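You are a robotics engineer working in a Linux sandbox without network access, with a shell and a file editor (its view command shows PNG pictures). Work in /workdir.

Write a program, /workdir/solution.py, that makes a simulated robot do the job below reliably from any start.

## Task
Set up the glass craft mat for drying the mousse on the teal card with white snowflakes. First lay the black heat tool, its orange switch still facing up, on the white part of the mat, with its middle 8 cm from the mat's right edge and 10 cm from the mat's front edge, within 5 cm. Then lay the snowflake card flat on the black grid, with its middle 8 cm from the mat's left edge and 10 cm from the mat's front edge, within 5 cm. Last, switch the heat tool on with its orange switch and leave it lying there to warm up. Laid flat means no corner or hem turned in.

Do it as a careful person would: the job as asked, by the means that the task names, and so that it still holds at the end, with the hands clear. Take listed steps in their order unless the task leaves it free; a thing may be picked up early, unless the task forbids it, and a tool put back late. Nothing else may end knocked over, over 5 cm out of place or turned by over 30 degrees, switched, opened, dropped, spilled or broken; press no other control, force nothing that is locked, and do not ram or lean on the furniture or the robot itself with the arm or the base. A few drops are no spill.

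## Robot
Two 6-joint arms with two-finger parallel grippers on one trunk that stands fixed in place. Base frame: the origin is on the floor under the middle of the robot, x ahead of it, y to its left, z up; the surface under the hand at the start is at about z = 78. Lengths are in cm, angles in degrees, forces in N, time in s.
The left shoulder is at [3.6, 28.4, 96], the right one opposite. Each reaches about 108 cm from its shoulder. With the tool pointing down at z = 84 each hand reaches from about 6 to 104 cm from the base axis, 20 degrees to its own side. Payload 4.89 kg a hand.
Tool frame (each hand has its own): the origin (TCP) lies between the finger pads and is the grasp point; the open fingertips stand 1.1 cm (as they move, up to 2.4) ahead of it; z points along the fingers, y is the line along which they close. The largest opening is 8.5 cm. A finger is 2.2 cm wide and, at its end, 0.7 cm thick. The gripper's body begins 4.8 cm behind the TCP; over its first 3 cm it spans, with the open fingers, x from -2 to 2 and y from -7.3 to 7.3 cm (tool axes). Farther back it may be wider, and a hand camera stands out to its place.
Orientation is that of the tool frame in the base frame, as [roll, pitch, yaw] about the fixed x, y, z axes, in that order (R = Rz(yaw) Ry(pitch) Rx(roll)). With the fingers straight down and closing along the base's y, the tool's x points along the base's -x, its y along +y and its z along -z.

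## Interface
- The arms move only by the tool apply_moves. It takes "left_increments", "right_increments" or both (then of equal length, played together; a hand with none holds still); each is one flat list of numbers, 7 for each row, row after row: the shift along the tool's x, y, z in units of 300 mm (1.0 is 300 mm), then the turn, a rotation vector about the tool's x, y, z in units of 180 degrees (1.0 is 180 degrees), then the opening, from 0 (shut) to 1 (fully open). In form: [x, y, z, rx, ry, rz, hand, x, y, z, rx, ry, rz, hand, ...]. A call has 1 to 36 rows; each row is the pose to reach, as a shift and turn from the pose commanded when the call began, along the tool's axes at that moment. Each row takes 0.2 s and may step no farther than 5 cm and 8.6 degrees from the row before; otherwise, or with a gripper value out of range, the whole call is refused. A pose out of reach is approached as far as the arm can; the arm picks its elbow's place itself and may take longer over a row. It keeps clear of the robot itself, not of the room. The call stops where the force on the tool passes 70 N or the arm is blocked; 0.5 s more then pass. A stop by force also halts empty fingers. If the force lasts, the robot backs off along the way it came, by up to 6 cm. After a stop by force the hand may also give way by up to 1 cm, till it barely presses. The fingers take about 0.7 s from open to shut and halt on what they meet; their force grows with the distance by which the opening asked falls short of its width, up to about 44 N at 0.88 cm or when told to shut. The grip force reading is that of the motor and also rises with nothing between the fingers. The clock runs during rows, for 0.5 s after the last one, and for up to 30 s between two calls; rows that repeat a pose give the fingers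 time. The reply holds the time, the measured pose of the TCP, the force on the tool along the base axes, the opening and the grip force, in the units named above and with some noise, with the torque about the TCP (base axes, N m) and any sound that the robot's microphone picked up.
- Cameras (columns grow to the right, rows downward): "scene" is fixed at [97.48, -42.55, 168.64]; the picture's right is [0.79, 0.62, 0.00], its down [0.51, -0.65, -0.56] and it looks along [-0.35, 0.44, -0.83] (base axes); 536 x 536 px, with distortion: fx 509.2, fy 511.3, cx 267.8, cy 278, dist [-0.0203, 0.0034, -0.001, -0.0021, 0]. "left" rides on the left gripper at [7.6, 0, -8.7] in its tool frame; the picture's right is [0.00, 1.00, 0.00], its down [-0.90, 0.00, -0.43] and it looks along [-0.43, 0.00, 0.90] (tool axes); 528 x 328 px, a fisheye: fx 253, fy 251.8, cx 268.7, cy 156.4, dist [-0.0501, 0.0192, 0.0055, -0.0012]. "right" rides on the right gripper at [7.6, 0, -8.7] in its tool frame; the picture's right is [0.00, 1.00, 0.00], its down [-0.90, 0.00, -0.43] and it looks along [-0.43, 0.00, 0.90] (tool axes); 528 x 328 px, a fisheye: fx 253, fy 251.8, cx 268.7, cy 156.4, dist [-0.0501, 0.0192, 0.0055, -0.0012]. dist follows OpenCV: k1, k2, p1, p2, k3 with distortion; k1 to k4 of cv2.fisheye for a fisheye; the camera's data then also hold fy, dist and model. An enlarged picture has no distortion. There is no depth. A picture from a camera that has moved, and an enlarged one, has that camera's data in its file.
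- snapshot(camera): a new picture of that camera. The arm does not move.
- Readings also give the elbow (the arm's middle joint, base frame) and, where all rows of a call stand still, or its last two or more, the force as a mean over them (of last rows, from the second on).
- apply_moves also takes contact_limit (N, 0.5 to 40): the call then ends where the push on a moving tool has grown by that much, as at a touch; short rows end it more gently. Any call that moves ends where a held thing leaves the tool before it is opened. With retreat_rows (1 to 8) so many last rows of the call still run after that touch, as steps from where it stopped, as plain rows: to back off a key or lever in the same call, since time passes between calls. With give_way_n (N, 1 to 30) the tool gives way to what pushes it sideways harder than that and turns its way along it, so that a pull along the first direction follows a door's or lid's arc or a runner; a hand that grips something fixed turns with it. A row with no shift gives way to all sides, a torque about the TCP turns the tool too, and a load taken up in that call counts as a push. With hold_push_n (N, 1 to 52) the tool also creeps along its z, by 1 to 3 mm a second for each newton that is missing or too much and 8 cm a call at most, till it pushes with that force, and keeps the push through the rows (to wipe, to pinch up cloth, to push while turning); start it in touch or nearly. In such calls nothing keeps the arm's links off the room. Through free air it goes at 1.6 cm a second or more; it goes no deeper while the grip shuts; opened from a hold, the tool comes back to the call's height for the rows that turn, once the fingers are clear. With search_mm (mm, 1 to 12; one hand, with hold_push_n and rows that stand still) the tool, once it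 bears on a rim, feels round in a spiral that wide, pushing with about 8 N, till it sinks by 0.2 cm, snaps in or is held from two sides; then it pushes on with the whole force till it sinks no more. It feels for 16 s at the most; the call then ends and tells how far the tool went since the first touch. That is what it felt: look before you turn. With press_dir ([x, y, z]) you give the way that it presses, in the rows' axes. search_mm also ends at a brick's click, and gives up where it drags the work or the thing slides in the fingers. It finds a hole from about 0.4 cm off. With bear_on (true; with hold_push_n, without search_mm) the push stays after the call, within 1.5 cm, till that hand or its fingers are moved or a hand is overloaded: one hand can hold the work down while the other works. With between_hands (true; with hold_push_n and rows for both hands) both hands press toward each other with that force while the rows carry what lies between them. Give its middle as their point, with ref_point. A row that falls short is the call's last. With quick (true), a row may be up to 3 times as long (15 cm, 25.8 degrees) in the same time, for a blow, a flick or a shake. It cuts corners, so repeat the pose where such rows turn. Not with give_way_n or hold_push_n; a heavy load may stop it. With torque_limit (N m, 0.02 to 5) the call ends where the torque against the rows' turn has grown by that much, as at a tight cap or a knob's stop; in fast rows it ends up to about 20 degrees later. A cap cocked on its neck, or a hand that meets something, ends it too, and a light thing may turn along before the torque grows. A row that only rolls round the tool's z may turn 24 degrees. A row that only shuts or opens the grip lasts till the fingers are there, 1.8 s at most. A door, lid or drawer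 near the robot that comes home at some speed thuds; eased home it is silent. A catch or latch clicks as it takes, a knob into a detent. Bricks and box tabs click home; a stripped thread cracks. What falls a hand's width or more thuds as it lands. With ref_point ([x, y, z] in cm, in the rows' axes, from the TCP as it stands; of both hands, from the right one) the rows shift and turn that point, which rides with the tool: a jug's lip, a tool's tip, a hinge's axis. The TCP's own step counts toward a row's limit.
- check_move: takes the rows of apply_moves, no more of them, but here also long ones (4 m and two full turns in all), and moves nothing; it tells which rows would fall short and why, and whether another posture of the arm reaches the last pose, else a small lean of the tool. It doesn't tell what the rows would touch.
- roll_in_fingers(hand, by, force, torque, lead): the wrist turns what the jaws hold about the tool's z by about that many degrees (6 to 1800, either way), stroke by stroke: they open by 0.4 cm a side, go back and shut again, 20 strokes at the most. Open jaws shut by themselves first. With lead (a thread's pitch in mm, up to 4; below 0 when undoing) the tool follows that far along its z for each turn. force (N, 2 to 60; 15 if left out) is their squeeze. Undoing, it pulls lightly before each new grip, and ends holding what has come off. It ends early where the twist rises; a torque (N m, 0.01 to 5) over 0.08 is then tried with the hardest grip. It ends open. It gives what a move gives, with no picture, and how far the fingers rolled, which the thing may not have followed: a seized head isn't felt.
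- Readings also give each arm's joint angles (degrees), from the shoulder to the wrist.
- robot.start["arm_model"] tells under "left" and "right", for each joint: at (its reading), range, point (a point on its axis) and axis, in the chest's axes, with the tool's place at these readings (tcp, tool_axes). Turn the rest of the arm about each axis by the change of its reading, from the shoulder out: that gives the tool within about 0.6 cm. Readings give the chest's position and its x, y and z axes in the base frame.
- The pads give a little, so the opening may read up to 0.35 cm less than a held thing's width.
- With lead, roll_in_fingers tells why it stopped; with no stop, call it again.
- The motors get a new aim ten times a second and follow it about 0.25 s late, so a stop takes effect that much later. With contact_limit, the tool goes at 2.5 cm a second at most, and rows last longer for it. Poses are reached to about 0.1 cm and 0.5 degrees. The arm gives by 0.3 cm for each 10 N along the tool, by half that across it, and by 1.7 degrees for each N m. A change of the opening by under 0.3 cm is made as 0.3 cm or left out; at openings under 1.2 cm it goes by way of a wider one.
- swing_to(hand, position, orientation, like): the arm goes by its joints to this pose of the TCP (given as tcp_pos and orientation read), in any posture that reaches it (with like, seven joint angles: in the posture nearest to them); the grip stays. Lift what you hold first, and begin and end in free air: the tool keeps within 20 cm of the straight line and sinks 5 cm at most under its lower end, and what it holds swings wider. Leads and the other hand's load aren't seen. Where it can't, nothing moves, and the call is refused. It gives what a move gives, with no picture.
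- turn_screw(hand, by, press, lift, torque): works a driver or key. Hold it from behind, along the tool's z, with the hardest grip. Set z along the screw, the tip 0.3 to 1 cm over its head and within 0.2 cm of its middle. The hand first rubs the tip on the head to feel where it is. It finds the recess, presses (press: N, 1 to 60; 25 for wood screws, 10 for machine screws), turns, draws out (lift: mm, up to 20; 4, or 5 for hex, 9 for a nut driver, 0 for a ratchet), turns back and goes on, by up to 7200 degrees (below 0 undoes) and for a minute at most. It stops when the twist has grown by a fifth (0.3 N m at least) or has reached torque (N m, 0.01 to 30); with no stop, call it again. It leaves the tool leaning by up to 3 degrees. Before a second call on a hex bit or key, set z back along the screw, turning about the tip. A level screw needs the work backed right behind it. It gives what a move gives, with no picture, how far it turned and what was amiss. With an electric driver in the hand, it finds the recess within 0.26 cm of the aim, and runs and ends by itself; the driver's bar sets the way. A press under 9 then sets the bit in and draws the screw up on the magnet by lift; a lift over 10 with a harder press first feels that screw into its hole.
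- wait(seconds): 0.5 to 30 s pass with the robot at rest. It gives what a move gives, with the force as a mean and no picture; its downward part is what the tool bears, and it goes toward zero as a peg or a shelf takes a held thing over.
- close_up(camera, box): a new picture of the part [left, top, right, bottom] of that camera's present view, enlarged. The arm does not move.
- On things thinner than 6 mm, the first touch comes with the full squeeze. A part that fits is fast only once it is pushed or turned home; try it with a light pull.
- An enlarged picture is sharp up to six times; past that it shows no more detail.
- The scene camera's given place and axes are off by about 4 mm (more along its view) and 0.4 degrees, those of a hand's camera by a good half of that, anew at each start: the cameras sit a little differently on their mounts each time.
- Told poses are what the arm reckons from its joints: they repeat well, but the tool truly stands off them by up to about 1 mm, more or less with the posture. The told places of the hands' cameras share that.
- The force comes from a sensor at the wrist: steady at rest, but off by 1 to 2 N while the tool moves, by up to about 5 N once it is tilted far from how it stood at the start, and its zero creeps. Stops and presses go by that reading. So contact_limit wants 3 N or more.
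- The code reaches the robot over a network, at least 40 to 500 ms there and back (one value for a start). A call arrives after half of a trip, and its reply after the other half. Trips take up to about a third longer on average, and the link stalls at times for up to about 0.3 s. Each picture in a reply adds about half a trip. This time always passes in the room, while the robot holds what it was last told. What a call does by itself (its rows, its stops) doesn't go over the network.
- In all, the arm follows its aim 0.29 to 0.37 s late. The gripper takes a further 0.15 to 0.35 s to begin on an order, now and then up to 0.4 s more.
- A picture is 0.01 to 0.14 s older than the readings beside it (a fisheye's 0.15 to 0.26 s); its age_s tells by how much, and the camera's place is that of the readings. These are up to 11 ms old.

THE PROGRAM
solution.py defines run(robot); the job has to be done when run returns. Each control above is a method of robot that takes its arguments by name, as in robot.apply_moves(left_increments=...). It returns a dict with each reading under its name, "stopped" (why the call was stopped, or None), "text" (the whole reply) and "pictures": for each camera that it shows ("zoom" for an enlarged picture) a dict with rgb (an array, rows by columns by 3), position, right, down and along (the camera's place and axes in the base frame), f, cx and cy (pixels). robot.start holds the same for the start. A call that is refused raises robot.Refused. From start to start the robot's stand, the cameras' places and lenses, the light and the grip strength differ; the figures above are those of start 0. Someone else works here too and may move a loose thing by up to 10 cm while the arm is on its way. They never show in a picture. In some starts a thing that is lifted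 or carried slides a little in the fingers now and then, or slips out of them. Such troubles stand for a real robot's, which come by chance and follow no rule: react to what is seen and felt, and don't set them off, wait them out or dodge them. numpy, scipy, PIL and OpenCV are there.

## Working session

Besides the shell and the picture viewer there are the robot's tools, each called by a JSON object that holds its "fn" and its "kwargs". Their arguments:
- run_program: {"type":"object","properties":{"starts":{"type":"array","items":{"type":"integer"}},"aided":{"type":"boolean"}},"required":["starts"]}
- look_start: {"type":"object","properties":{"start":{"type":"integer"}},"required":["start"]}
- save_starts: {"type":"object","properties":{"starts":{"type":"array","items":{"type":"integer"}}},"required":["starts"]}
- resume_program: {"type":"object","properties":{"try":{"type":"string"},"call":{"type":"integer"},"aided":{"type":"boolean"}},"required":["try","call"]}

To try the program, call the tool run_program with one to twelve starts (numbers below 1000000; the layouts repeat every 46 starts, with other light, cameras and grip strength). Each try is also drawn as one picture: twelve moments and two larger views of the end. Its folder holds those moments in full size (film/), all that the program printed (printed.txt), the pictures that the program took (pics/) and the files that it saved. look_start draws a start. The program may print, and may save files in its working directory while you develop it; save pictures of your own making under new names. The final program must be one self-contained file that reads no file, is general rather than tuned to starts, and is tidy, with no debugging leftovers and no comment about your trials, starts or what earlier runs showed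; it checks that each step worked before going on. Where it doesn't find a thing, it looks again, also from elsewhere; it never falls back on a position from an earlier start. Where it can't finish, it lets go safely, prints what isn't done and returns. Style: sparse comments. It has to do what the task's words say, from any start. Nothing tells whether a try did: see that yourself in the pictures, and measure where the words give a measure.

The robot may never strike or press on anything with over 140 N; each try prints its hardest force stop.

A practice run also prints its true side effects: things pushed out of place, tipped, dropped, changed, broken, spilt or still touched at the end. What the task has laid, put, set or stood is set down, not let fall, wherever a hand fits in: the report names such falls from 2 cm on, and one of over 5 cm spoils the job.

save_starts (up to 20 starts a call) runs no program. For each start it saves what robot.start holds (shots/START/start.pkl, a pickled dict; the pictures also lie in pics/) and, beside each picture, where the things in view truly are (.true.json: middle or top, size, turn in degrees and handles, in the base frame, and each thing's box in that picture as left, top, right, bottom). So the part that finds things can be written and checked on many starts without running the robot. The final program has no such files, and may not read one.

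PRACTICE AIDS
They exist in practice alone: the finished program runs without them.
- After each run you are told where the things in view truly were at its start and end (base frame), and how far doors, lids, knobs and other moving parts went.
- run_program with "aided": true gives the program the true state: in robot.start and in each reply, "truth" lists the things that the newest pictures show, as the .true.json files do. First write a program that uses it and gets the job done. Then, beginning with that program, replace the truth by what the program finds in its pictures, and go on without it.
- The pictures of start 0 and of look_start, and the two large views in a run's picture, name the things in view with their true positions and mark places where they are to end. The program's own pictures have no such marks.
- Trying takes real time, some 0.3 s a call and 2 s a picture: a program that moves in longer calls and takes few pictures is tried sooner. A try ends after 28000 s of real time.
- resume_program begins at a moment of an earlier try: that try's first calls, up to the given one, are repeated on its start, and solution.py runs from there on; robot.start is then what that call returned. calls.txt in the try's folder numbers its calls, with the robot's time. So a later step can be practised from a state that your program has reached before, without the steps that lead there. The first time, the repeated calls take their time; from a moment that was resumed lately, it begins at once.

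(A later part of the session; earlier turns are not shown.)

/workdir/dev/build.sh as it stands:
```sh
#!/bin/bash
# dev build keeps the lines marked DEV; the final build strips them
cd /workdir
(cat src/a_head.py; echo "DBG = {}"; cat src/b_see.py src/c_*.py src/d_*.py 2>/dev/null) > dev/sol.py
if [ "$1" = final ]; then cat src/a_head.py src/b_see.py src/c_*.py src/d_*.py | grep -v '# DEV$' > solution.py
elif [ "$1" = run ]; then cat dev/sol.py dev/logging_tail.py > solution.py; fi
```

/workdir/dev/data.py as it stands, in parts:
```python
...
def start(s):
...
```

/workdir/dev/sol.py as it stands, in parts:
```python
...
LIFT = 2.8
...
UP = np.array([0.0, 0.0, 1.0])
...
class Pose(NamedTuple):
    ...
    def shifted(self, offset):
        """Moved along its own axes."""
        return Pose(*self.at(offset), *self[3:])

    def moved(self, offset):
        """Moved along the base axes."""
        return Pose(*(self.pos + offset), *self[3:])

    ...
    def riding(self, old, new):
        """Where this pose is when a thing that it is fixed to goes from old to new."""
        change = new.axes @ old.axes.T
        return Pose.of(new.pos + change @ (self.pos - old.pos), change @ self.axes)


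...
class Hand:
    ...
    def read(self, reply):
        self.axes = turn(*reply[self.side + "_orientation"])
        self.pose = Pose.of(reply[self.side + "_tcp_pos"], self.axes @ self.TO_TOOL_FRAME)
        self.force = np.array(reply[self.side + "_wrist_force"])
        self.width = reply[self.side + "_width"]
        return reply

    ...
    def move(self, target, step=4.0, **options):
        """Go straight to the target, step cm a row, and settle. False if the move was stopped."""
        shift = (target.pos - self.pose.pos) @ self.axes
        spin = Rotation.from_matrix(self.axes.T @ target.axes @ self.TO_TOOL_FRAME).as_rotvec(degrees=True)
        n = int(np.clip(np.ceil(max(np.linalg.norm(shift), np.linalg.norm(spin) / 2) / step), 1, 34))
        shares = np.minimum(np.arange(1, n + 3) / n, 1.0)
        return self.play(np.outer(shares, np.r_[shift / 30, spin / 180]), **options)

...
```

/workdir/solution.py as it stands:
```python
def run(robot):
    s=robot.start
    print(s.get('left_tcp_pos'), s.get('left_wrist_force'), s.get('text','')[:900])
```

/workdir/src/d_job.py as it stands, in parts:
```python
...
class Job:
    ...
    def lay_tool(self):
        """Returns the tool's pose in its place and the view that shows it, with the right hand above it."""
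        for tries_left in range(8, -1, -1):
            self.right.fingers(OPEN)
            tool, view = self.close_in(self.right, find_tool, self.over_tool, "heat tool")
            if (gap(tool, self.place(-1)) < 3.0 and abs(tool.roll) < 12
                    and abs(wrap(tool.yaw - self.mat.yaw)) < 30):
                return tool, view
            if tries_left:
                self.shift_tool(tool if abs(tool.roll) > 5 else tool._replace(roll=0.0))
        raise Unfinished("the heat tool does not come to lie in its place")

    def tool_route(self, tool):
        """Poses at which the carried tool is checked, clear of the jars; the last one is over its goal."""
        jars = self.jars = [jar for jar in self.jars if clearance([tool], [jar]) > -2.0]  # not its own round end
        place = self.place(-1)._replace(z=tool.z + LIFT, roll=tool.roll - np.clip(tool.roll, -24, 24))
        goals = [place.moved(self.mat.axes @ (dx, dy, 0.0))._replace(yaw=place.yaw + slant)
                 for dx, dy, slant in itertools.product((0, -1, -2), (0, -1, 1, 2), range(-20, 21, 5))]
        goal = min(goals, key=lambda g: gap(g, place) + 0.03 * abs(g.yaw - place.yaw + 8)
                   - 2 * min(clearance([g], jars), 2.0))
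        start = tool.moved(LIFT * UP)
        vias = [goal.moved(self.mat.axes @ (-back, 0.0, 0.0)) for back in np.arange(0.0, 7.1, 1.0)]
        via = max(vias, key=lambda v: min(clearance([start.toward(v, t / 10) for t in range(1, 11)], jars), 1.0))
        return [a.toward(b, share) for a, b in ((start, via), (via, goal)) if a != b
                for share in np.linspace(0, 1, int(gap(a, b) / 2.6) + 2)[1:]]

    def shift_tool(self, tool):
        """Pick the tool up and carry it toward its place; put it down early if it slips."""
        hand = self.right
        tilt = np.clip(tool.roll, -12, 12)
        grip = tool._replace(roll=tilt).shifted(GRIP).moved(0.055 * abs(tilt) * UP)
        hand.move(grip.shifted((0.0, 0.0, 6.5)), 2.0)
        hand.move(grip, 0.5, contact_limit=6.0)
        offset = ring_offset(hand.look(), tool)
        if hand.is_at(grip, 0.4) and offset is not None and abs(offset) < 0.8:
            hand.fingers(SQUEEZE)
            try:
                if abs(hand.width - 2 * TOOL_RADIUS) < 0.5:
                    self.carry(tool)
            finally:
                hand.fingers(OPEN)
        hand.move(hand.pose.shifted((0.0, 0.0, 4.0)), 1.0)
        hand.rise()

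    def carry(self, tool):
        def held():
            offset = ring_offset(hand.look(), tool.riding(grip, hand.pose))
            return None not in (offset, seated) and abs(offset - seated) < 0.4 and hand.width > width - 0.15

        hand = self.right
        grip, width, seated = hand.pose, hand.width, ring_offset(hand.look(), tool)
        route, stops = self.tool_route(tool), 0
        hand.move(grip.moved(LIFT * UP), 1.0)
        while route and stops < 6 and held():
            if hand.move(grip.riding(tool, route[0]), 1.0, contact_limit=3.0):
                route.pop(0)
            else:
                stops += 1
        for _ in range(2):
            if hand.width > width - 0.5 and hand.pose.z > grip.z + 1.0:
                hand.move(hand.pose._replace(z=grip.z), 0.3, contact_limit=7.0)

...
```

```bash
cd /workdir && for d in 023_start32 025_start24 025_start33 025_start35 026_start43 028_start13; do echo == $d; grep -E " R |ring_offset|find_tool" runs/$d/log.txt | awk '/ w 5\.|w 4\.|ring_offset|find_tool/' | sed -E "s/\{'contact_limit': ([0-9.]+)\}/cl\1/; s/STOP stopped in (row [0-9]+).*/STOP \1/; s/# ring_offset/ro/; s/None//" | cut -c1-120 | head -48; done
```

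```text
== 023_start32
   # find_tool [76.95, -20.94, 81.3, 2.2, 0.0, 41.09] [0.16, 0.09, [0.16, 0.07, 0.05]] 
   # find_tool [77.19, -20.86, 81.3, 1.93, 0.0, 40.83] [0.18, 0.12, [0.18, 0.01, -0.01]] 
   ro -0.1  
12 R 3 [74.96, -22.85, 81.18] [-179.7, -0.1, -139.5] F [-0.1, -0.2, 1.0] w 5.15 36.7    t 25.9
   ro -0.08  
14 R 5 [74.9, -22.85, 83.91] [-179.7, -0.3, -139.5] F [-0.4, -0.2, -3.5] w 5.15 36.6    t 28.9
   ro -0.1  
16 R 10 [72.64, -27.03, 84.07] [-179.9, 0.0, -157.9] F [0.4, 1.4, 0.6] w 5.08 42.6    t 32.9
   ro -1.58  
18 R 10 [72.66, -27.01, 84.05] [-179.9, 0.0, -157.9] F [0.5, 1.0, 0.7] w 5.08 42.2 cl7.0 STOP row 3
19 R 10 [72.67, -27.0, 84.05] [-179.9, 0.0, -157.9] F [0.2, 1.0, 0.9] w 5.08 42.9 cl7.0 STOP row 3
   # find_tool [75.41, -25.71, 81.3, 0.65, 0.0, 28.31] [0.18, 0.13, [0.18, 0.01, -0.01]] 
   # find_tool [75.41, -25.7, 81.3, 0.9, 0.0, 28.32] [0.18, 0.13, [0.18, 0.02, -0.0]] 
   ro -0.08  
29 R 3 [72.77, -27.1, 81.22] [179.7, -0.3, -151.9] F [-0.2, 0.1, 1.4] w 5.15 38.7    t 57.7
   ro -0.08  
31 R 5 [72.76, -27.14, 83.99] [179.8, 0.1, -151.8] F [-0.2, 0.1, -3.0] w 5.15 38.1    t 60.7
   ro -0.06  
33 R 12 [70.59, -31.08, 84.04] [179.6, -0.3, -173.7] F [0.5, 0.0, -1.6] w 5.29 42.9    t 65.1
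   ro -0.92  
35 R 10 [70.56, -31.05, 83.15] [179.6, -0.5, -173.6] F [-0.2, 0.4, -0.6] w 5.29 42.9 cl7.0 STOP row 5
36 R 7 [70.57, -31.05, 83.15] [179.6, -0.5, -173.6] F [0.4, 0.3, -1.0] w 5.29 42.6 cl7.0 STOP row 3
   # find_tool [73.54, -30.93, 81.3, 4.07, 0.0, 9.45] [0.18, 0.13, [0.18, 0.01, -0.0]] 
   ro -0.12  
44 R 3 [70.57, -31.43, 81.23] [179.9, -0.2, -170.5] F [-0.6, -0.4, 1.1] w 5.15 38.6    t 86.4
   ro -0.12  
46 R 5 [70.49, -31.42, 83.97] [179.9, -0.3, -170.5] F [0.1, 0.1, -3.3] w 5.15 37.6    t 89.3
   ro 0.1  
48 R 13 [69.77, -35.1, 84.06] [179.9, -0.2, 165.1] F [-0.2, 0.7, -2.8] w 5.15 38.0    t 93.8
   ro 0.08  
50 R 6 [73.68, -35.46, 84.06] [179.9, -0.3, 164.9] F [-0.8, 0.4, -3.1] w 5.15 38.1    t 96.8
   ro 0.06  
52 R 10 [73.7, -35.48, 81.32] [179.9, 0.0, 164.9] F [0.2, 0.3, 0.2] w 5.15 38.3 cl7.0   t 100.7
   # find_tool [76.7, -36.38, 81.3, 0.05, 0.0, -15.09] [0.17, 0.12, [0.17, 0.06, 0.02]] 
   # find_tool [76.69, -36.48, 81.3, 0.08, 0.0, -14.83] [0.18, 0.12, [0.18, 0.07, 0.05]] 
   # find_tool [76.7, -36.39, 81.3, -0.24, 0.0, -14.91] [0.17, 0.13, [0.17, 0.01, 0.01]] 
   ro 0.0  
   # find_tool [76.65, -36.52, 81.3, 1.47, 0.0, -15.11] [0.16, 0.12, [0.16, 0.05, 0.02]] 
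== 025_start24
   # find_tool [75.77, -3.44, 81.3, -0.8, 0.0, 48.58] [0.14, 0.09, [0.14, 0.06, 0.05]] 
   # find_tool [75.96, -3.68, 81.3, -0.78, 0.0, 48.41] [0.18, 0.12, [0.18, -0.01, -0.01]] 
   ro 0.02  
12 R 3 [74.0, -5.83, 81.18] [179.7, 0.5, -131.9] F [0.8, 0.6, 0.7] w 5.15 22.7    t 24.7
   ro 0.06  
14 R 5 [73.99, -5.82, 83.93] [179.7, 0.3, -131.9] F [0.1, 0.5, -3.6] w 5.15 21.8    t 27.7
   ro 0.26  
16 R 7 [73.24, -8.07, 84.02] [179.7, 0.3, -140.7] F [0.7, 0.8, -2.8] w 5.15 22.5 cl3.0   t 31.2
   ro 0.22  
18 R 7 [72.44, -10.11, 84.02] [179.6, 0.3, -150.1] F [0.6, 0.5, -2.2] w 5.15 21.7 cl3.0   t 34.6
   ro 0.22  
20 R 7 [71.8, -12.37, 83.95] [179.7, 0.5, -158.9] F [0.3, 0.4, -3.1] w 5.15 21.7 cl3.0   t 38.1
   ro 0.56  
22 R 12 [71.83, -12.31, 81.35] [179.8, 1.3, -159.3] F [-1.0, 0.3, 2.3] w 5.15 21.8 cl7.0   t 42.5
   # find_tool [74.64, -11.73, 81.3, 2.16, 0.0, 19.68] [0.17, 0.12, [0.17, 0.02, 0.02]] 
   ro -0.02  
30 R 3 [71.8, -12.72, 81.22] [179.6, 0.0, -160.3] F [0.9, 0.3, 0.2] w 5.2 22.6    t 60.6
   ro -0.02  
32 R 5 [71.79, -12.73, 84.01] [179.6, -0.2, -160.3] F [0.5, 0.6, -2.9] w 5.2 22.5    t 63.5
   ro 0.42  
34 R 12 [71.8, -12.7, 81.33] [179.6, 0.1, -160.3] F [-0.1, 0.2, -0.7] w 5.2 22.6 cl7.0   t 67.9
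   # find_tool [74.73, -11.85, 81.3, 1.69, 0.0, 19.51] [0.17, 0.13, [0.17, 0.03, 0.02]] 
   ro -0.06  
42 R 3 [71.92, -12.83, 81.24] [179.8, 0.1, -160.6] F [0.2, -0.6, 0.6] w 5.2 22.7    t 85.7
   ro -0.06  
44 R 5 [71.85, -12.89, 84.05] [179.8, 0.2, -160.6] F [0.0, 0.2, 1.9] w 4.95 23.9   thud t 89.7
   ro -1.6  
46 R 12 [71.86, -12.89, 84.05] [179.8, 0.2, -160.5] F [0.7, 0.4, 0.3] w 4.95 23.9 cl7.0 STOP row 3
47 R 12 [71.86, -12.89, 84.05] [179.8, 0.2, -160.5] F [0.3, 0.3, 0.4] w 4.95 23.6 cl7.0 STOP row 3
   # find_tool [74.72, -11.92, 81.3, 1.04, 0.0, 21.35] [0.17, 0.13, [0.17, 0.03, 0.01]] 
   ro 0.02  
55 R 3 [71.88, -13.0, 81.2] [179.9, 0.2, -158.7] F [-0.4, 0.2, 1.2] w 5.2 22.3    t 111.4
   ro 0.02  
57 R 5 [71.94, -13.06, 83.98] [179.8, 0.1, -158.6] F [0.2, -0.2, -2.6] w 5.08 20.5    t 114.5
   ro -1.56  
59 R 12 [71.93, -13.02, 83.78] [179.8, 0.1, -158.7] F [0.3, 0.5, -2.0] w 5.08 19.9 cl7.0 STOP row 4
60 R 11 [71.93, -13.01, 83.78] [179.8, 0.1, -158.7] F [0.2, 0.1, -2.0] w 5.08 19.6 cl7.0 STOP row 3
   # find_tool [74.58, -11.74, 81.3, 2.39, 0.0, 23.86] [0.17, 0.13, [0.17, 0.03, 0.02]] 
   ro 0.0  
68 R 3 [71.84, -12.96, 81.17] [179.9, 0.0, -156.2] F [-0.3, -0.4, 0.2] w 5.15 22.3    t 136.5
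   ro -0.04  
70 R 5 [71.79, -12.96, 83.95] [179.9, -0.2, -156.2] F [0.2, 0.1, -2.6] w 5.15 22.2    t 139.6
   ro 0.18  
72 R 7 [71.18, -14.79, 84.03] [-180.0, 0.3, -166.1] F [-0.2, 0.1, -3.0] w 5.15 22.2 cl3.0   t 143.0
   ro 0.16  
74 R 8 [70.62, -16.73, 83.96] [179.9, -0.3, -176.1] F [0.6, 0.0, -2.3] w 5.15 22.1 cl3.0   t 146.5
   ro 0.14  
76 R 7 [70.07, -18.56, 83.94] [179.6, 0.2, 173.9] F [1.2, 0.8, -2.8] w 5.15 21.9 cl3.0   t 150.0
== 025_start33
   # find_tool [71.97, -10.31, 81.3, -0.56, 0.0, 48.55] [0.15, 0.09, [0.15, 0.06, 0.05]] 
   # find_tool [72.28, -10.24, 81.3, -0.58, 0.0, 48.47] [0.18, 0.12, [0.18, 0.01, -0.01]] 
   ro -0.06  
12 R 3 [70.3, -12.51, 81.21] [-179.9, 0.0, -131.4] F [-0.1, -0.4, 0.5] w 5.16 24.8    t 21.0
   ro -0.04  
14 R 5 [70.28, -12.51, 84.02] [-179.9, -0.1, -131.4] F [-0.5, 0.3, -2.8] w 5.16 24.8    t 23.5
   ro -0.04  
16 R 6 [69.5, -14.45, 83.97] [-180.0, 0.0, -138.8] F [-0.9, 0.4, -2.6] w 5.16 24.7 cl3.0   t 26.2
   ro -0.02  
18 R 7 [68.68, -16.33, 84.15] [-179.9, 0.1, -147.1] F [0.1, 0.4, -1.4] w 5.04 22.0 cl3.0 STOP row 7
   ro -1.6  
20 R 12 [68.69, -16.33, 84.15] [-179.9, 0.1, -147.1] F [0.2, 0.4, -1.9] w 5.04 28.4 cl7.0 STOP row 3
21 R 12 [68.69, -16.32, 84.14] [-179.9, 0.2, -147.1] F [0.0, 0.3, -1.8] w 5.04 28.0 cl7.0 STOP row 3
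   # find_tool [71.16, -14.38, 81.3, 1.45, 0.0, 39.87] [0.18, 0.13, [0.18, 0.01, -0.01]] 
   # find_tool [71.19, -14.35, 81.3, 1.98, 0.0, 39.87] [0.18, 0.13, [0.18, 0.01, -0.0]] 
   ro -0.1  
31 R 3 [68.92, -16.24, 81.18] [179.8, -0.1, -140.1] F [0.1, -0.3, 0.6] w 5.16 27.0    t 50.6
   ro -0.06  
33 R 5 [68.87, -16.26, 84.0] [179.8, -0.2, -140.1] F [-1.2, -0.2, -3.3] w 5.16 26.7    t 53.1
   ro -0.06  
35 R 7 [68.38, -18.17, 83.94] [180.0, 0.1, -149.2] F [-0.2, 0.4, -2.4] w 5.16 27.0 cl3.0   t 56.0
   ro -0.04  
37 R 7 [67.75, -20.06, 83.97] [179.6, -0.2, -158.4] F [-0.5, 0.3, -2.3] w 5.16 26.5 cl3.0   t 58.9
   ro -0.06  
39 R 7 [67.37, -21.85, 84.02] [179.8, -0.4, -167.8] F [-0.4, 0.3, -2.2] w 5.16 26.8 cl3.0   t 61.8
   ro -0.08  
41 R 7 [66.87, -23.71, 83.91] [180.0, 0.2, -176.5] F [-0.2, 0.1, -2.7] w 5.16 26.6 cl3.0   t 64.7
   ro -0.04  
43 R 7 [66.67, -25.57, 84.0] [179.5, 0.0, 173.8] F [-0.2, 0.0, -2.7] w 5.16 27.0 cl3.0   t 67.6
   ro -0.06  
45 R 5 [69.12, -25.34, 84.0] [179.9, -0.4, 173.8] F [-0.7, 0.5, -3.1] w 5.16 26.6 cl3.0   t 70.8
   ro -0.02  
47 R 5 [71.64, -25.18, 83.97] [179.7, 0.0, 174.2] F [-0.9, 0.0, -2.6] w 5.16 26.6 cl3.0   t 73.7
48 R 12 [71.58, -25.19, 81.19] [179.7, -0.1, 174.4] F [-0.1, 0.1, -2.4] w 5.16 26.9 cl7.0   t 77.1
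   # find_tool [74.56, -25.58, 81.3, 1.66, 0.0, -5.43] [0.17, 0.13, [0.17, 0.06, 0.02]] 
   # find_tool [74.55, -25.65, 81.3, 2.99, 0.0, -5.5] [0.17, 0.11, [0.17, 0.06, 0.05]] 
   # find_tool [74.53, -25.59, 81.3, 1.81, 0.0, -5.57] [0.17, 0.12, [0.16, 0.06, 0.02]] 
   ro -0.02  
   # find_tool [74.52, -25.73, 81.3, 3.2, 0.0, -5.58] [0.16, 0.12, [0.16, 0.05, 0.02]] 
== 025_start35
   # find_tool [74.64, -21.57, 81.3, 2.13, 0.0, 40.7] [0.15, 0.09, [0.15, 0.07, 0.05]] 
   # find_tool [75.11, -21.76, 81.3, 1.15, 0.0, 40.75] [0.18, 0.13, [0.18, -0.01, -0.01]] 
   ro 0.06  
12 R 3 [72.82, -23.72, 81.2] [179.7, 0.1, -139.5] F [0.5, -0.1, 0.2] w 5.15 30.0    t 23.7
   ro 0.08  
14 R 5 [72.81, -23.7, 84.09] [179.7, 0.1, -139.5] F [0.0, -0.5, 2.6] w 4.93 20.7    t 27.7
   ro -1.78  
16 R 12 [72.8, -23.69, 84.09] [179.7, 0.1, -139.5] F [0.6, 0.2, 1.3] w 4.93 20.8 cl7.0 STOP row 3
17 R 12 [72.8, -23.69, 84.1] [179.7, 0.1, -139.5] F [0.4, 0.0, 0.6] w 4.93 20.5 cl7.0 STOP row 3
   # find_tool [75.05, -21.93, 81.3, 1.05, 0.0, 41.12] [0.18, 0.13, [0.18, -0.01, -0.01]] 
   ro 0.06  
25 R 3 [72.81, -23.87, 81.22] [179.7, -0.3, -138.6] F [0.6, -0.7, 0.3] w 5.15 32.1    t 48.7
   ro 0.1  
27 R 5 [72.74, -23.87, 84.01] [179.7, -0.3, -138.6] F [0.0, -0.1, -3.3] w 5.15 31.7    t 51.8
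   ro 0.04  
29 R 7 [71.63, -25.54, 84.01] [179.9, -0.1, -146.7] F [0.2, -0.1, -3.0] w 5.15 31.9 cl3.0   t 55.1
   ro 0.08  
31 R 7 [70.42, -27.37, 84.01] [179.8, -0.5, -154.8] F [0.1, 0.2, -3.3] w 5.15 32.1 cl3.0   t 58.5
   ro 0.08  
33 R 7 [69.27, -28.93, 84.03] [179.6, 0.0, -163.3] F [0.2, -0.2, -2.8] w 5.15 32.1 cl3.0   t 61.8
   ro 0.1  
35 R 6 [68.28, -30.66, 84.02] [179.5, -0.5, -171.0] F [0.5, 0.3, -2.5] w 5.15 32.3 cl3.0   t 65.0
   ro 0.06  
37 R 7 [67.22, -32.23, 84.01] [179.8, -0.4, -179.6] F [-0.1, 0.1, -2.9] w 5.15 31.6 cl3.0   t 68.2
   ro 0.1  
39 R 6 [66.37, -33.95, 83.98] [179.8, -0.2, 172.6] F [-0.2, -0.4, -3.1] w 5.15 32.3 cl3.0   t 71.3
   ro 0.06  
41 R 7 [65.38, -35.59, 84.08] [179.5, -0.5, 164.0] F [0.2, -0.2, -2.8] w 5.15 31.7 cl3.0   t 74.7
   ro 0.08  
43 R 5 [67.42, -35.81, 83.99] [179.9, 0.2, 164.6] F [-0.2, -0.2, -2.8] w 5.15 31.8 cl3.0   t 77.8
   ro 0.06  
45 R 5 [69.38, -36.04, 84.04] [179.5, -0.6, 164.1] F [0.0, 0.1, -2.9] w 5.15 32.6 cl3.0   t 80.9
   ro 0.08  
47 R 5 [71.5, -36.26, 83.99] [179.9, -0.4, 164.1] F [-0.3, 0.1, -2.7] w 5.15 31.7 cl3.0   t 84.0
48 R 12 [71.48, -36.27, 81.25] [179.9, -0.4, 164.1] F [0.2, 0.3, -3.1] w 5.15 32.1 cl7.0   t 87.5
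   # find_tool [74.28, -37.25, 81.3, 0.48, 0.0, -16.26] [0.17, 0.13, [0.17, 0.06, 0.01]] 
   # find_tool [74.11, -37.37, 81.3, 0.26, 0.0, -16.7] [0.17, 0.12, [0.17, 0.07, 0.05]] 
   # find_tool [74.25, -37.28, 81.3, 0.06, 0.0, -16.52] [0.17, 0.13, [0.17, 0.05, 0.01]] 
   ro 0.06  
   # find_tool [74.18, -37.38, 81.3, 2.14, 0.0, -16.35] [0.16, 0.13, [0.16, 0.05, 0.02]] 
== 026_start43
   # find_tool [72.91, -9.81, 81.3, -0.33, 0.0, 46.94] [0.13, 0.08, [0.13, 0.06, 0.04]] 
   # find_tool [72.91, -9.72, 81.3, 0.32, 0.0, 47.35] [0.16, 0.12, [0.17, 0.04, -0.01]] 
   ro 0.04  
12 R 3 [70.88, -11.92, 81.26] [180.0, 0.1, -132.5] F [0.7, 0.2, 0.2] w 5.15 31.5    t 16.8
   ro 0.06  
14 R 5 [70.85, -11.89, 84.04] [180.0, 0.0, -132.5] F [0.0, -0.2, -3.5] w 5.15 31.0    t 18.7
   ro 0.06  
16 R 6 [70.1, -13.82, 84.06] [179.9, -0.1, -140.2] F [0.2, 0.0, -4.0] w 5.15 31.0 cl3.0   t 20.8
   ro 0.06  
18 R 7 [69.54, -15.11, 84.06] [-179.8, 0.4, -146.0] F [1.1, -0.2, -0.1] w 5.18 0.1 cl3.0 STOP row 6
   ro -1.64  
20 R 12 [69.55, -15.1, 84.08] [-179.8, 0.5, -146.0] F [1.7, 0.1, 0.0] w 5.04 35.1 cl7.0 STOP row 3
21 R 12 [69.55, -15.1, 84.08] [-179.8, 0.5, -146.0] F [1.8, -0.1, 0.3] w 5.04 35.4 cl7.0 STOP row 3
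   # find_tool [71.89, -13.25, 81.3, 1.63, 0.0, 39.32] [0.17, 0.12, [0.17, 0.01, 0.01]] 
   # find_tool [71.89, -13.22, 81.3, 2.11, 0.0, 39.23] [0.17, 0.12, [0.17, 0.01, -0.0]] 
   ro -0.02  
31 R 3 [69.61, -15.13, 81.2] [-179.9, 0.2, -140.7] F [-0.2, 0.0, 0.1] w 5.15 33.2    t 40.5
   ro 0.02  
33 R 5 [69.56, -15.09, 83.99] [-180.0, -0.1, -140.7] F [0.8, 0.7, -3.8] w 5.15 33.1    t 42.3
   ro 0.02  
35 R 7 [68.97, -17.04, 84.01] [-179.7, 0.1, -150.0] F [0.2, 0.1, -2.8] w 5.15 33.4 cl3.0   t 44.6
   ro 0.02  
37 R 7 [68.5, -18.98, 83.94] [179.7, 0.4, -159.8] F [0.7, -0.3, -3.4] w 5.15 33.0 cl3.0   t 46.9
   ro 0.04  
39 R 7 [68.02, -20.81, 84.04] [-179.7, -0.1, -168.9] F [0.9, -0.4, -2.6] w 5.15 33.3 cl3.0   t 49.1
   ro -0.04  
41 R 7 [67.63, -22.68, 84.04] [179.8, 0.4, -178.4] F [0.0, 0.1, -2.7] w 5.15 32.9 cl3.0   t 51.4
   ro -0.02  
43 R 7 [67.31, -24.53, 84.0] [-179.9, 0.3, 172.1] F [0.3, 0.5, -2.2] w 5.15 32.9 cl3.0   t 53.7
   ro 0.02  
45 R 5 [69.3, -24.45, 83.95] [-179.9, 0.3, 172.1] F [-0.1, 0.2, -3.3] w 5.15 33.3 cl3.0   t 55.7
   ro 0.0  
47 R 5 [71.35, -24.41, 83.99] [-179.9, 0.3, 172.1] F [0.2, -0.2, -3.4] w 5.15 33.0 cl3.0   t 57.8
48 R 12 [71.33, -24.38, 81.24] [-179.9, 0.2, 172.0] F [0.6, -0.2, -2.4] w 5.15 32.4 cl7.0   t 60.9
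   # find_tool [74.21, -25.22, 81.3, 1.1, 0.0, -10.11] [0.16, 0.12, [0.16, 0.01, 0.01]] 
   # find_tool [74.25, -25.36, 81.3, 0.5, 0.0, -10.6] [0.15, 0.11, [0.15, 0.06, 0.04]] 
   # find_tool [74.22, -25.29, 81.3, 0.35, 0.0, -10.49] [0.15, 0.12, [0.15, 0.01, 0.01]] 
   ro 0.02  
   # find_tool [74.2, -25.27, 81.3, 0.6, 0.0, -10.36] [0.15, 0.11, [0.15, 0.05, 0.02]] 
== 028_start13
   # find_tool [70.48, -9.12, 81.3, -0.15, 0.0, 47.52] [0.13, 0.08, [0.13, 0.06, 0.04]] {'centre': [70.6, -9.1, 81.3], '
   # find_tool [70.51, -9.17, 81.3, -0.36, 0.0, 48.22] [0.16, 0.12, [0.16, 0.03, 0.01]] {'centre': [70.6, -9.1, 81.3], '
   # find_tool [70.46, -9.14, 81.3, -0.19, 0.0, 47.57] [0.13, 0.08, [0.13, 0.06, 0.04]] {'centre': [70.6, -9.1, 81.3], '
   # find_tool [70.53, -9.26, 81.3, -0.61, 0.0, 47.74] [0.17, 0.12, [0.17, 0.04, -0.01]] {'centre': [70.6, -9.1, 81.3], 
   ro 0.1  {'centre': [70.6, -9.1, 81.3], 'yaw': 48.0, 'tilt': 0}
17 R 3 [68.51, -11.43, 81.21] [-180.0, 0.0, -132.3] F [0.0, 0.4, 0.4] w 5.16 20.5    t 27.1
   ro 0.12  {'centre': [70.6, -9.1, 81.3], 'yaw': 48.0, 'tilt': 0}
19 R 5 [68.5, -11.44, 84.02] [179.8, 0.2, -132.2] F [0.0, -0.2, -3.1] w 5.16 19.4    t 29.2
   ro 0.1  {'centre': [70.6, -9.1, 84.1], 'yaw': 48.0, 'tilt': 0}
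21 R 6 [67.83, -13.27, 83.97] [-179.8, -0.1, -140.4] F [0.2, 0.6, -3.4] w 5.16 19.0 cl3.0   t 31.6
   ro 0.1  {'centre': [70.2, -11.3, 84.1], 'yaw': 40.0, 'tilt': 1}
23 R 6 [67.14, -15.26, 83.99] [179.9, 0.0, -147.8] F [0.1, 0.3, -3.6] w 5.16 19.2 cl3.0   t 33.9
   ro 0.16  {'centre': [69.8, -13.5, 84.1], 'yaw': 33.0, 'tilt': 0}
25 R 6 [66.63, -17.0, 84.03] [-179.8, -0.1, -155.7] F [-0.2, 0.7, -3.3] w 5.16 19.6 cl3.0   t 36.2
   ro 0.14  {'centre': [69.5, -15.7, 84.1], 'yaw': 25.0, 'tilt': 1}
27 R 6 [65.99, -18.83, 83.96] [179.7, -0.1, -163.4] F [0.1, 0.6, -2.9] w 5.16 19.1 cl3.0   t 38.6
   ro 0.14  {'centre': [69.0, -17.9, 84.1], 'yaw': 17.0, 'tilt': 0}
29 R 7 [65.54, -20.71, 84.06] [-179.9, 0.2, -171.6] F [0.1, 0.5, -3.0] w 5.16 18.8 cl3.0   t 41.1
   ro 0.14  {'centre': [68.7, -20.2, 84.2], 'yaw': 9.0, 'tilt': 0}
31 R 6 [65.15, -22.53, 83.96] [180.0, -0.2, -179.3] F [0.4, 0.3, -3.0] w 5.16 19.3 cl3.0   t 43.5
   ro 0.08  {'centre': [68.3, -22.5, 84.0], 'yaw': 1.0, 'tilt': 1}
33 R 6 [64.76, -24.25, 84.06] [179.9, 0.0, 173.0] F [0.2, 0.1, -3.2] w 5.16 18.6 cl3.0   t 45.8
   ro 0.06  {'centre': [67.9, -24.6, 84.1], 'yaw': -6.0, 'tilt': 0}
35 R 5 [67.21, -24.09, 84.03] [-180.0, 0.2, 173.1] F [-0.3, 0.1, -3.5] w 5.16 19.3 cl3.0   t 48.3
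   ro 0.12  {'centre': [70.4, -24.5, 84.1], 'yaw': -6.0, 'tilt': 0}
37 R 5 [69.66, -24.0, 83.97] [180.0, 0.0, 172.6] F [-0.5, 0.1, -3.3] w 5.16 18.8 cl3.0   t 50.8
38 R 12 [69.68, -23.98, 81.21] [180.0, 0.0, 172.6] F [0.0, 0.2, -2.6] w 5.16 19.2 cl7.0   t 54.0
   # find_tool [72.63, -24.66, 81.3, 0.09, 0.0, -8.47] [0.15, 0.12, [0.15, 0.05, 0.01]] {'centre': [72.8, -24.5, 81.3], 
   # find_tool [72.63, -24.74, 81.3, -0.46, 0.0, -9.0] [0.15, 0.12, [0.14, 0.05, 0.01]] {'centre': [72.8, -24.5, 81.3], 
   ro 0.06  {'centre': [72.8, -24.5, 81.3], 'yaw': -7.0, 'tilt': 2}
63 R 3 [69.71, -24.26, 81.24] [180.0, -0.1, 171.0] F [-0.2, 0.5, -0.1] w 5.24 20.4    t 100.3
   ro 0.06  {'centre': [72.8, -24.6, 81.3], 'yaw': -6.0, 'tilt': 1}
65 R 5 [69.66, -24.26, 84.01] [180.0, -0.2, 171.0] F [0.0, -0.1, -3.2] w 5.2 20.3    t 102.4
   ro 0.98  {'centre': [72.7, -24.7, 83.5], 'yaw': -8.0, 'tilt': 11}
67 R 12 [69.66, -24.29, 81.3] [180.0, 0.1, 171.1] F [-1.2, 0.4, 0.3] w 5.16 19.8 cl7.0   t 105.9
   # find_tool [72.46, -25.11, 81.3, -0.0, 0.0, -10.13] [0.15, 0.11, [0.15, 0.06, 0.05]] {'centre': [72.7, -24.8, 81.3],
   # find_tool [72.49, -24.94, 81.3, 0.36, 0.0, -9.62] [0.14, 0.12, [0.14, 0.05, 0.01]] {'centre': [72.7, -24.8, 81.3], 
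```

```bash
cd /workdir && python - <<'EOF'
p='src/d_job.py'
s=open(p).read()
s=s.replace("        for tries_left in range(8, -1, -1):\n","        for back in [3.5] + 7 * [0.0] + [None]:  # the first lift also takes the nozzle off the wet card\n")
s=s.replace('''            if tries_left:
                self.shift_tool(tool if abs(tool.roll) > 5 else tool._replace(roll=0.0))''','''            if back is not None:
                self.shift_tool(tool if abs(tool.roll) > 5 else tool._replace(roll=0.0), back)''')
s=s.replace("def tool_route(self, tool):","def tool_route(self, tool, start):")
s=s.replace("_replace(z=tool.z + LIFT, roll","_replace(z=start.z, roll")
s=s.replace("        start = tool.moved(LIFT * UP)\n","")
s=s.replace("def shift_tool(self, tool):","def shift_tool(self, tool, back):")
s=s.replace("self.carry(tool)","self.carry(tool, tool.shifted((-back, 0.0, 0.0)).moved(LIFT * UP))")
s=s.replace("def carry(self, tool):","def carry(self, tool, lifted):")
s=s.replace('''self.tool_route(tool), 0
        hand.move(grip.moved(LIFT * UP), 1.0)''','''self.tool_route(tool, lifted), 0
        hand.move(grip.riding(tool, lifted), 1.0)''')
open(p,'w').write(s)
EOF
dev/build.sh run; python -c "import ast;ast.parse(open('solution.py').read())"; sed -n '/def lay_tool/,/- card/p' src/d_job.py
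```

```text
    def lay_tool(self):
        """Returns the tool's pose in its place and the view that shows it, with the right hand above it."""
        for back in [3.5] + 7 * [0.0] + [None]:  # the first lift also takes the nozzle off the wet card
            self.right.fingers(OPEN)
            tool, view = self.close_in(self.right, find_tool, self.over_tool, "heat tool")
            if (gap(tool, self.place(-1)) < 3.0 and abs(tool.roll) < 12
                    and abs(wrap(tool.yaw - self.mat.yaw)) < 30):
                return tool, view
            if back is not None:
                self.shift_tool(tool if abs(tool.roll) > 5 else tool._replace(roll=0.0), back)
        raise Unfinished("the heat tool does not come to lie in its place")

    def tool_route(self, tool, start):
        """Poses at which the carried tool is checked, clear of the jars; the last one is over its goal."""
        jars = self.jars = [jar for jar in self.jars if clearance([tool], [jar]) > -2.0]  # not its own round end
        place = self.place(-1)._replace(z=start.z, roll=tool.roll - np.clip(tool.roll, -24, 24))
        goals = [place.moved(self.mat.axes @ (dx, dy, 0.0))._replace(yaw=place.yaw + slant)
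                 for dx, dy, slant in itertools.product((0, -1, -2), (0, -1, 1, 2), range(-20, 21, 5))]
        goal = min(goals, key=lambda g: gap(g, place) + 0.03 * abs(g.yaw - place.yaw + 8)
                   - 2 * min(clearance([g], jars), 2.0))
        vias = [goal.moved(self.mat.axes @ (-back, 0.0, 0.0)) for back in np.arange(0.0, 7.1, 1.0)]
        via = max(vias, key=lambda v: min(clearance([start.toward(v, t / 10) for t in range(1, 11)], jars), 1.0))
        return [a.toward(b, share) for a, b in ((start, via), (via, goal)) if a != b
                for share in np.linspace(0, 1, int(gap(a, b) / 2.6) + 2)[1:]]

    def shift_tool(self, tool, back):
        """Pick the tool up and carry it toward its place; put it down early if it slips."""
        hand = self.right
        tilt = np.clip(tool.roll, -12, 12)
        grip = tool._replace(roll=tilt).shifted(GRIP).moved(0.055 * abs(tilt) * UP)
        hand.move(grip.shifted((0.0, 0.0, 6.5)), 2.0)
        hand.move(grip, 0.5, contact_limit=6.0)
        offset = ring_offset(hand.look(), tool)
        if hand.is_at(grip, 0.4) and offset is not None and abs(offset) < 0.8:
            hand.fingers(SQUEEZE)
            try:
                if abs(hand.width - 2 * TOOL_RADIUS) < 0.5:
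                    self.carry(tool, tool.shifted((-back, 0.0, 0.0)).moved(LIFT * UP))
            finally:
                hand.fingers(OPEN)
        hand.move(hand.pose.shifted((0.0, 0.0, 4.0)), 1.0)
        hand.rise()

    def carry(self, tool, lifted):
        def held():
            offset = ring_offset(hand.look(), tool.riding(grip, hand.pose))
            return None not in (offset, seated) and abs(offset - seated) < 0.4 and hand.width > width - 0.15

        hand = self.right
        grip, width, seated = hand.pose, hand.width, ring_offset(hand.look(), tool)
        route, stops = self.tool_route(tool, lifted), 0
        hand.move(grip.riding(tool, lifted), 1.0)
        while route and stops < 6 and held():
            if hand.move(grip.riding(tool, route[0]), 1.0, contact_limit=3.0):
                route.pop(0)
            else:
                stops += 1
        for _ in range(2):
            if hand.width > width - 0.5 and hand.pose.z > grip.z + 1.0:
                hand.move(hand.pose._replace(z=grip.z), 0.3, contact_limit=7.0)

    # ------------------------------------------------------------ card
```

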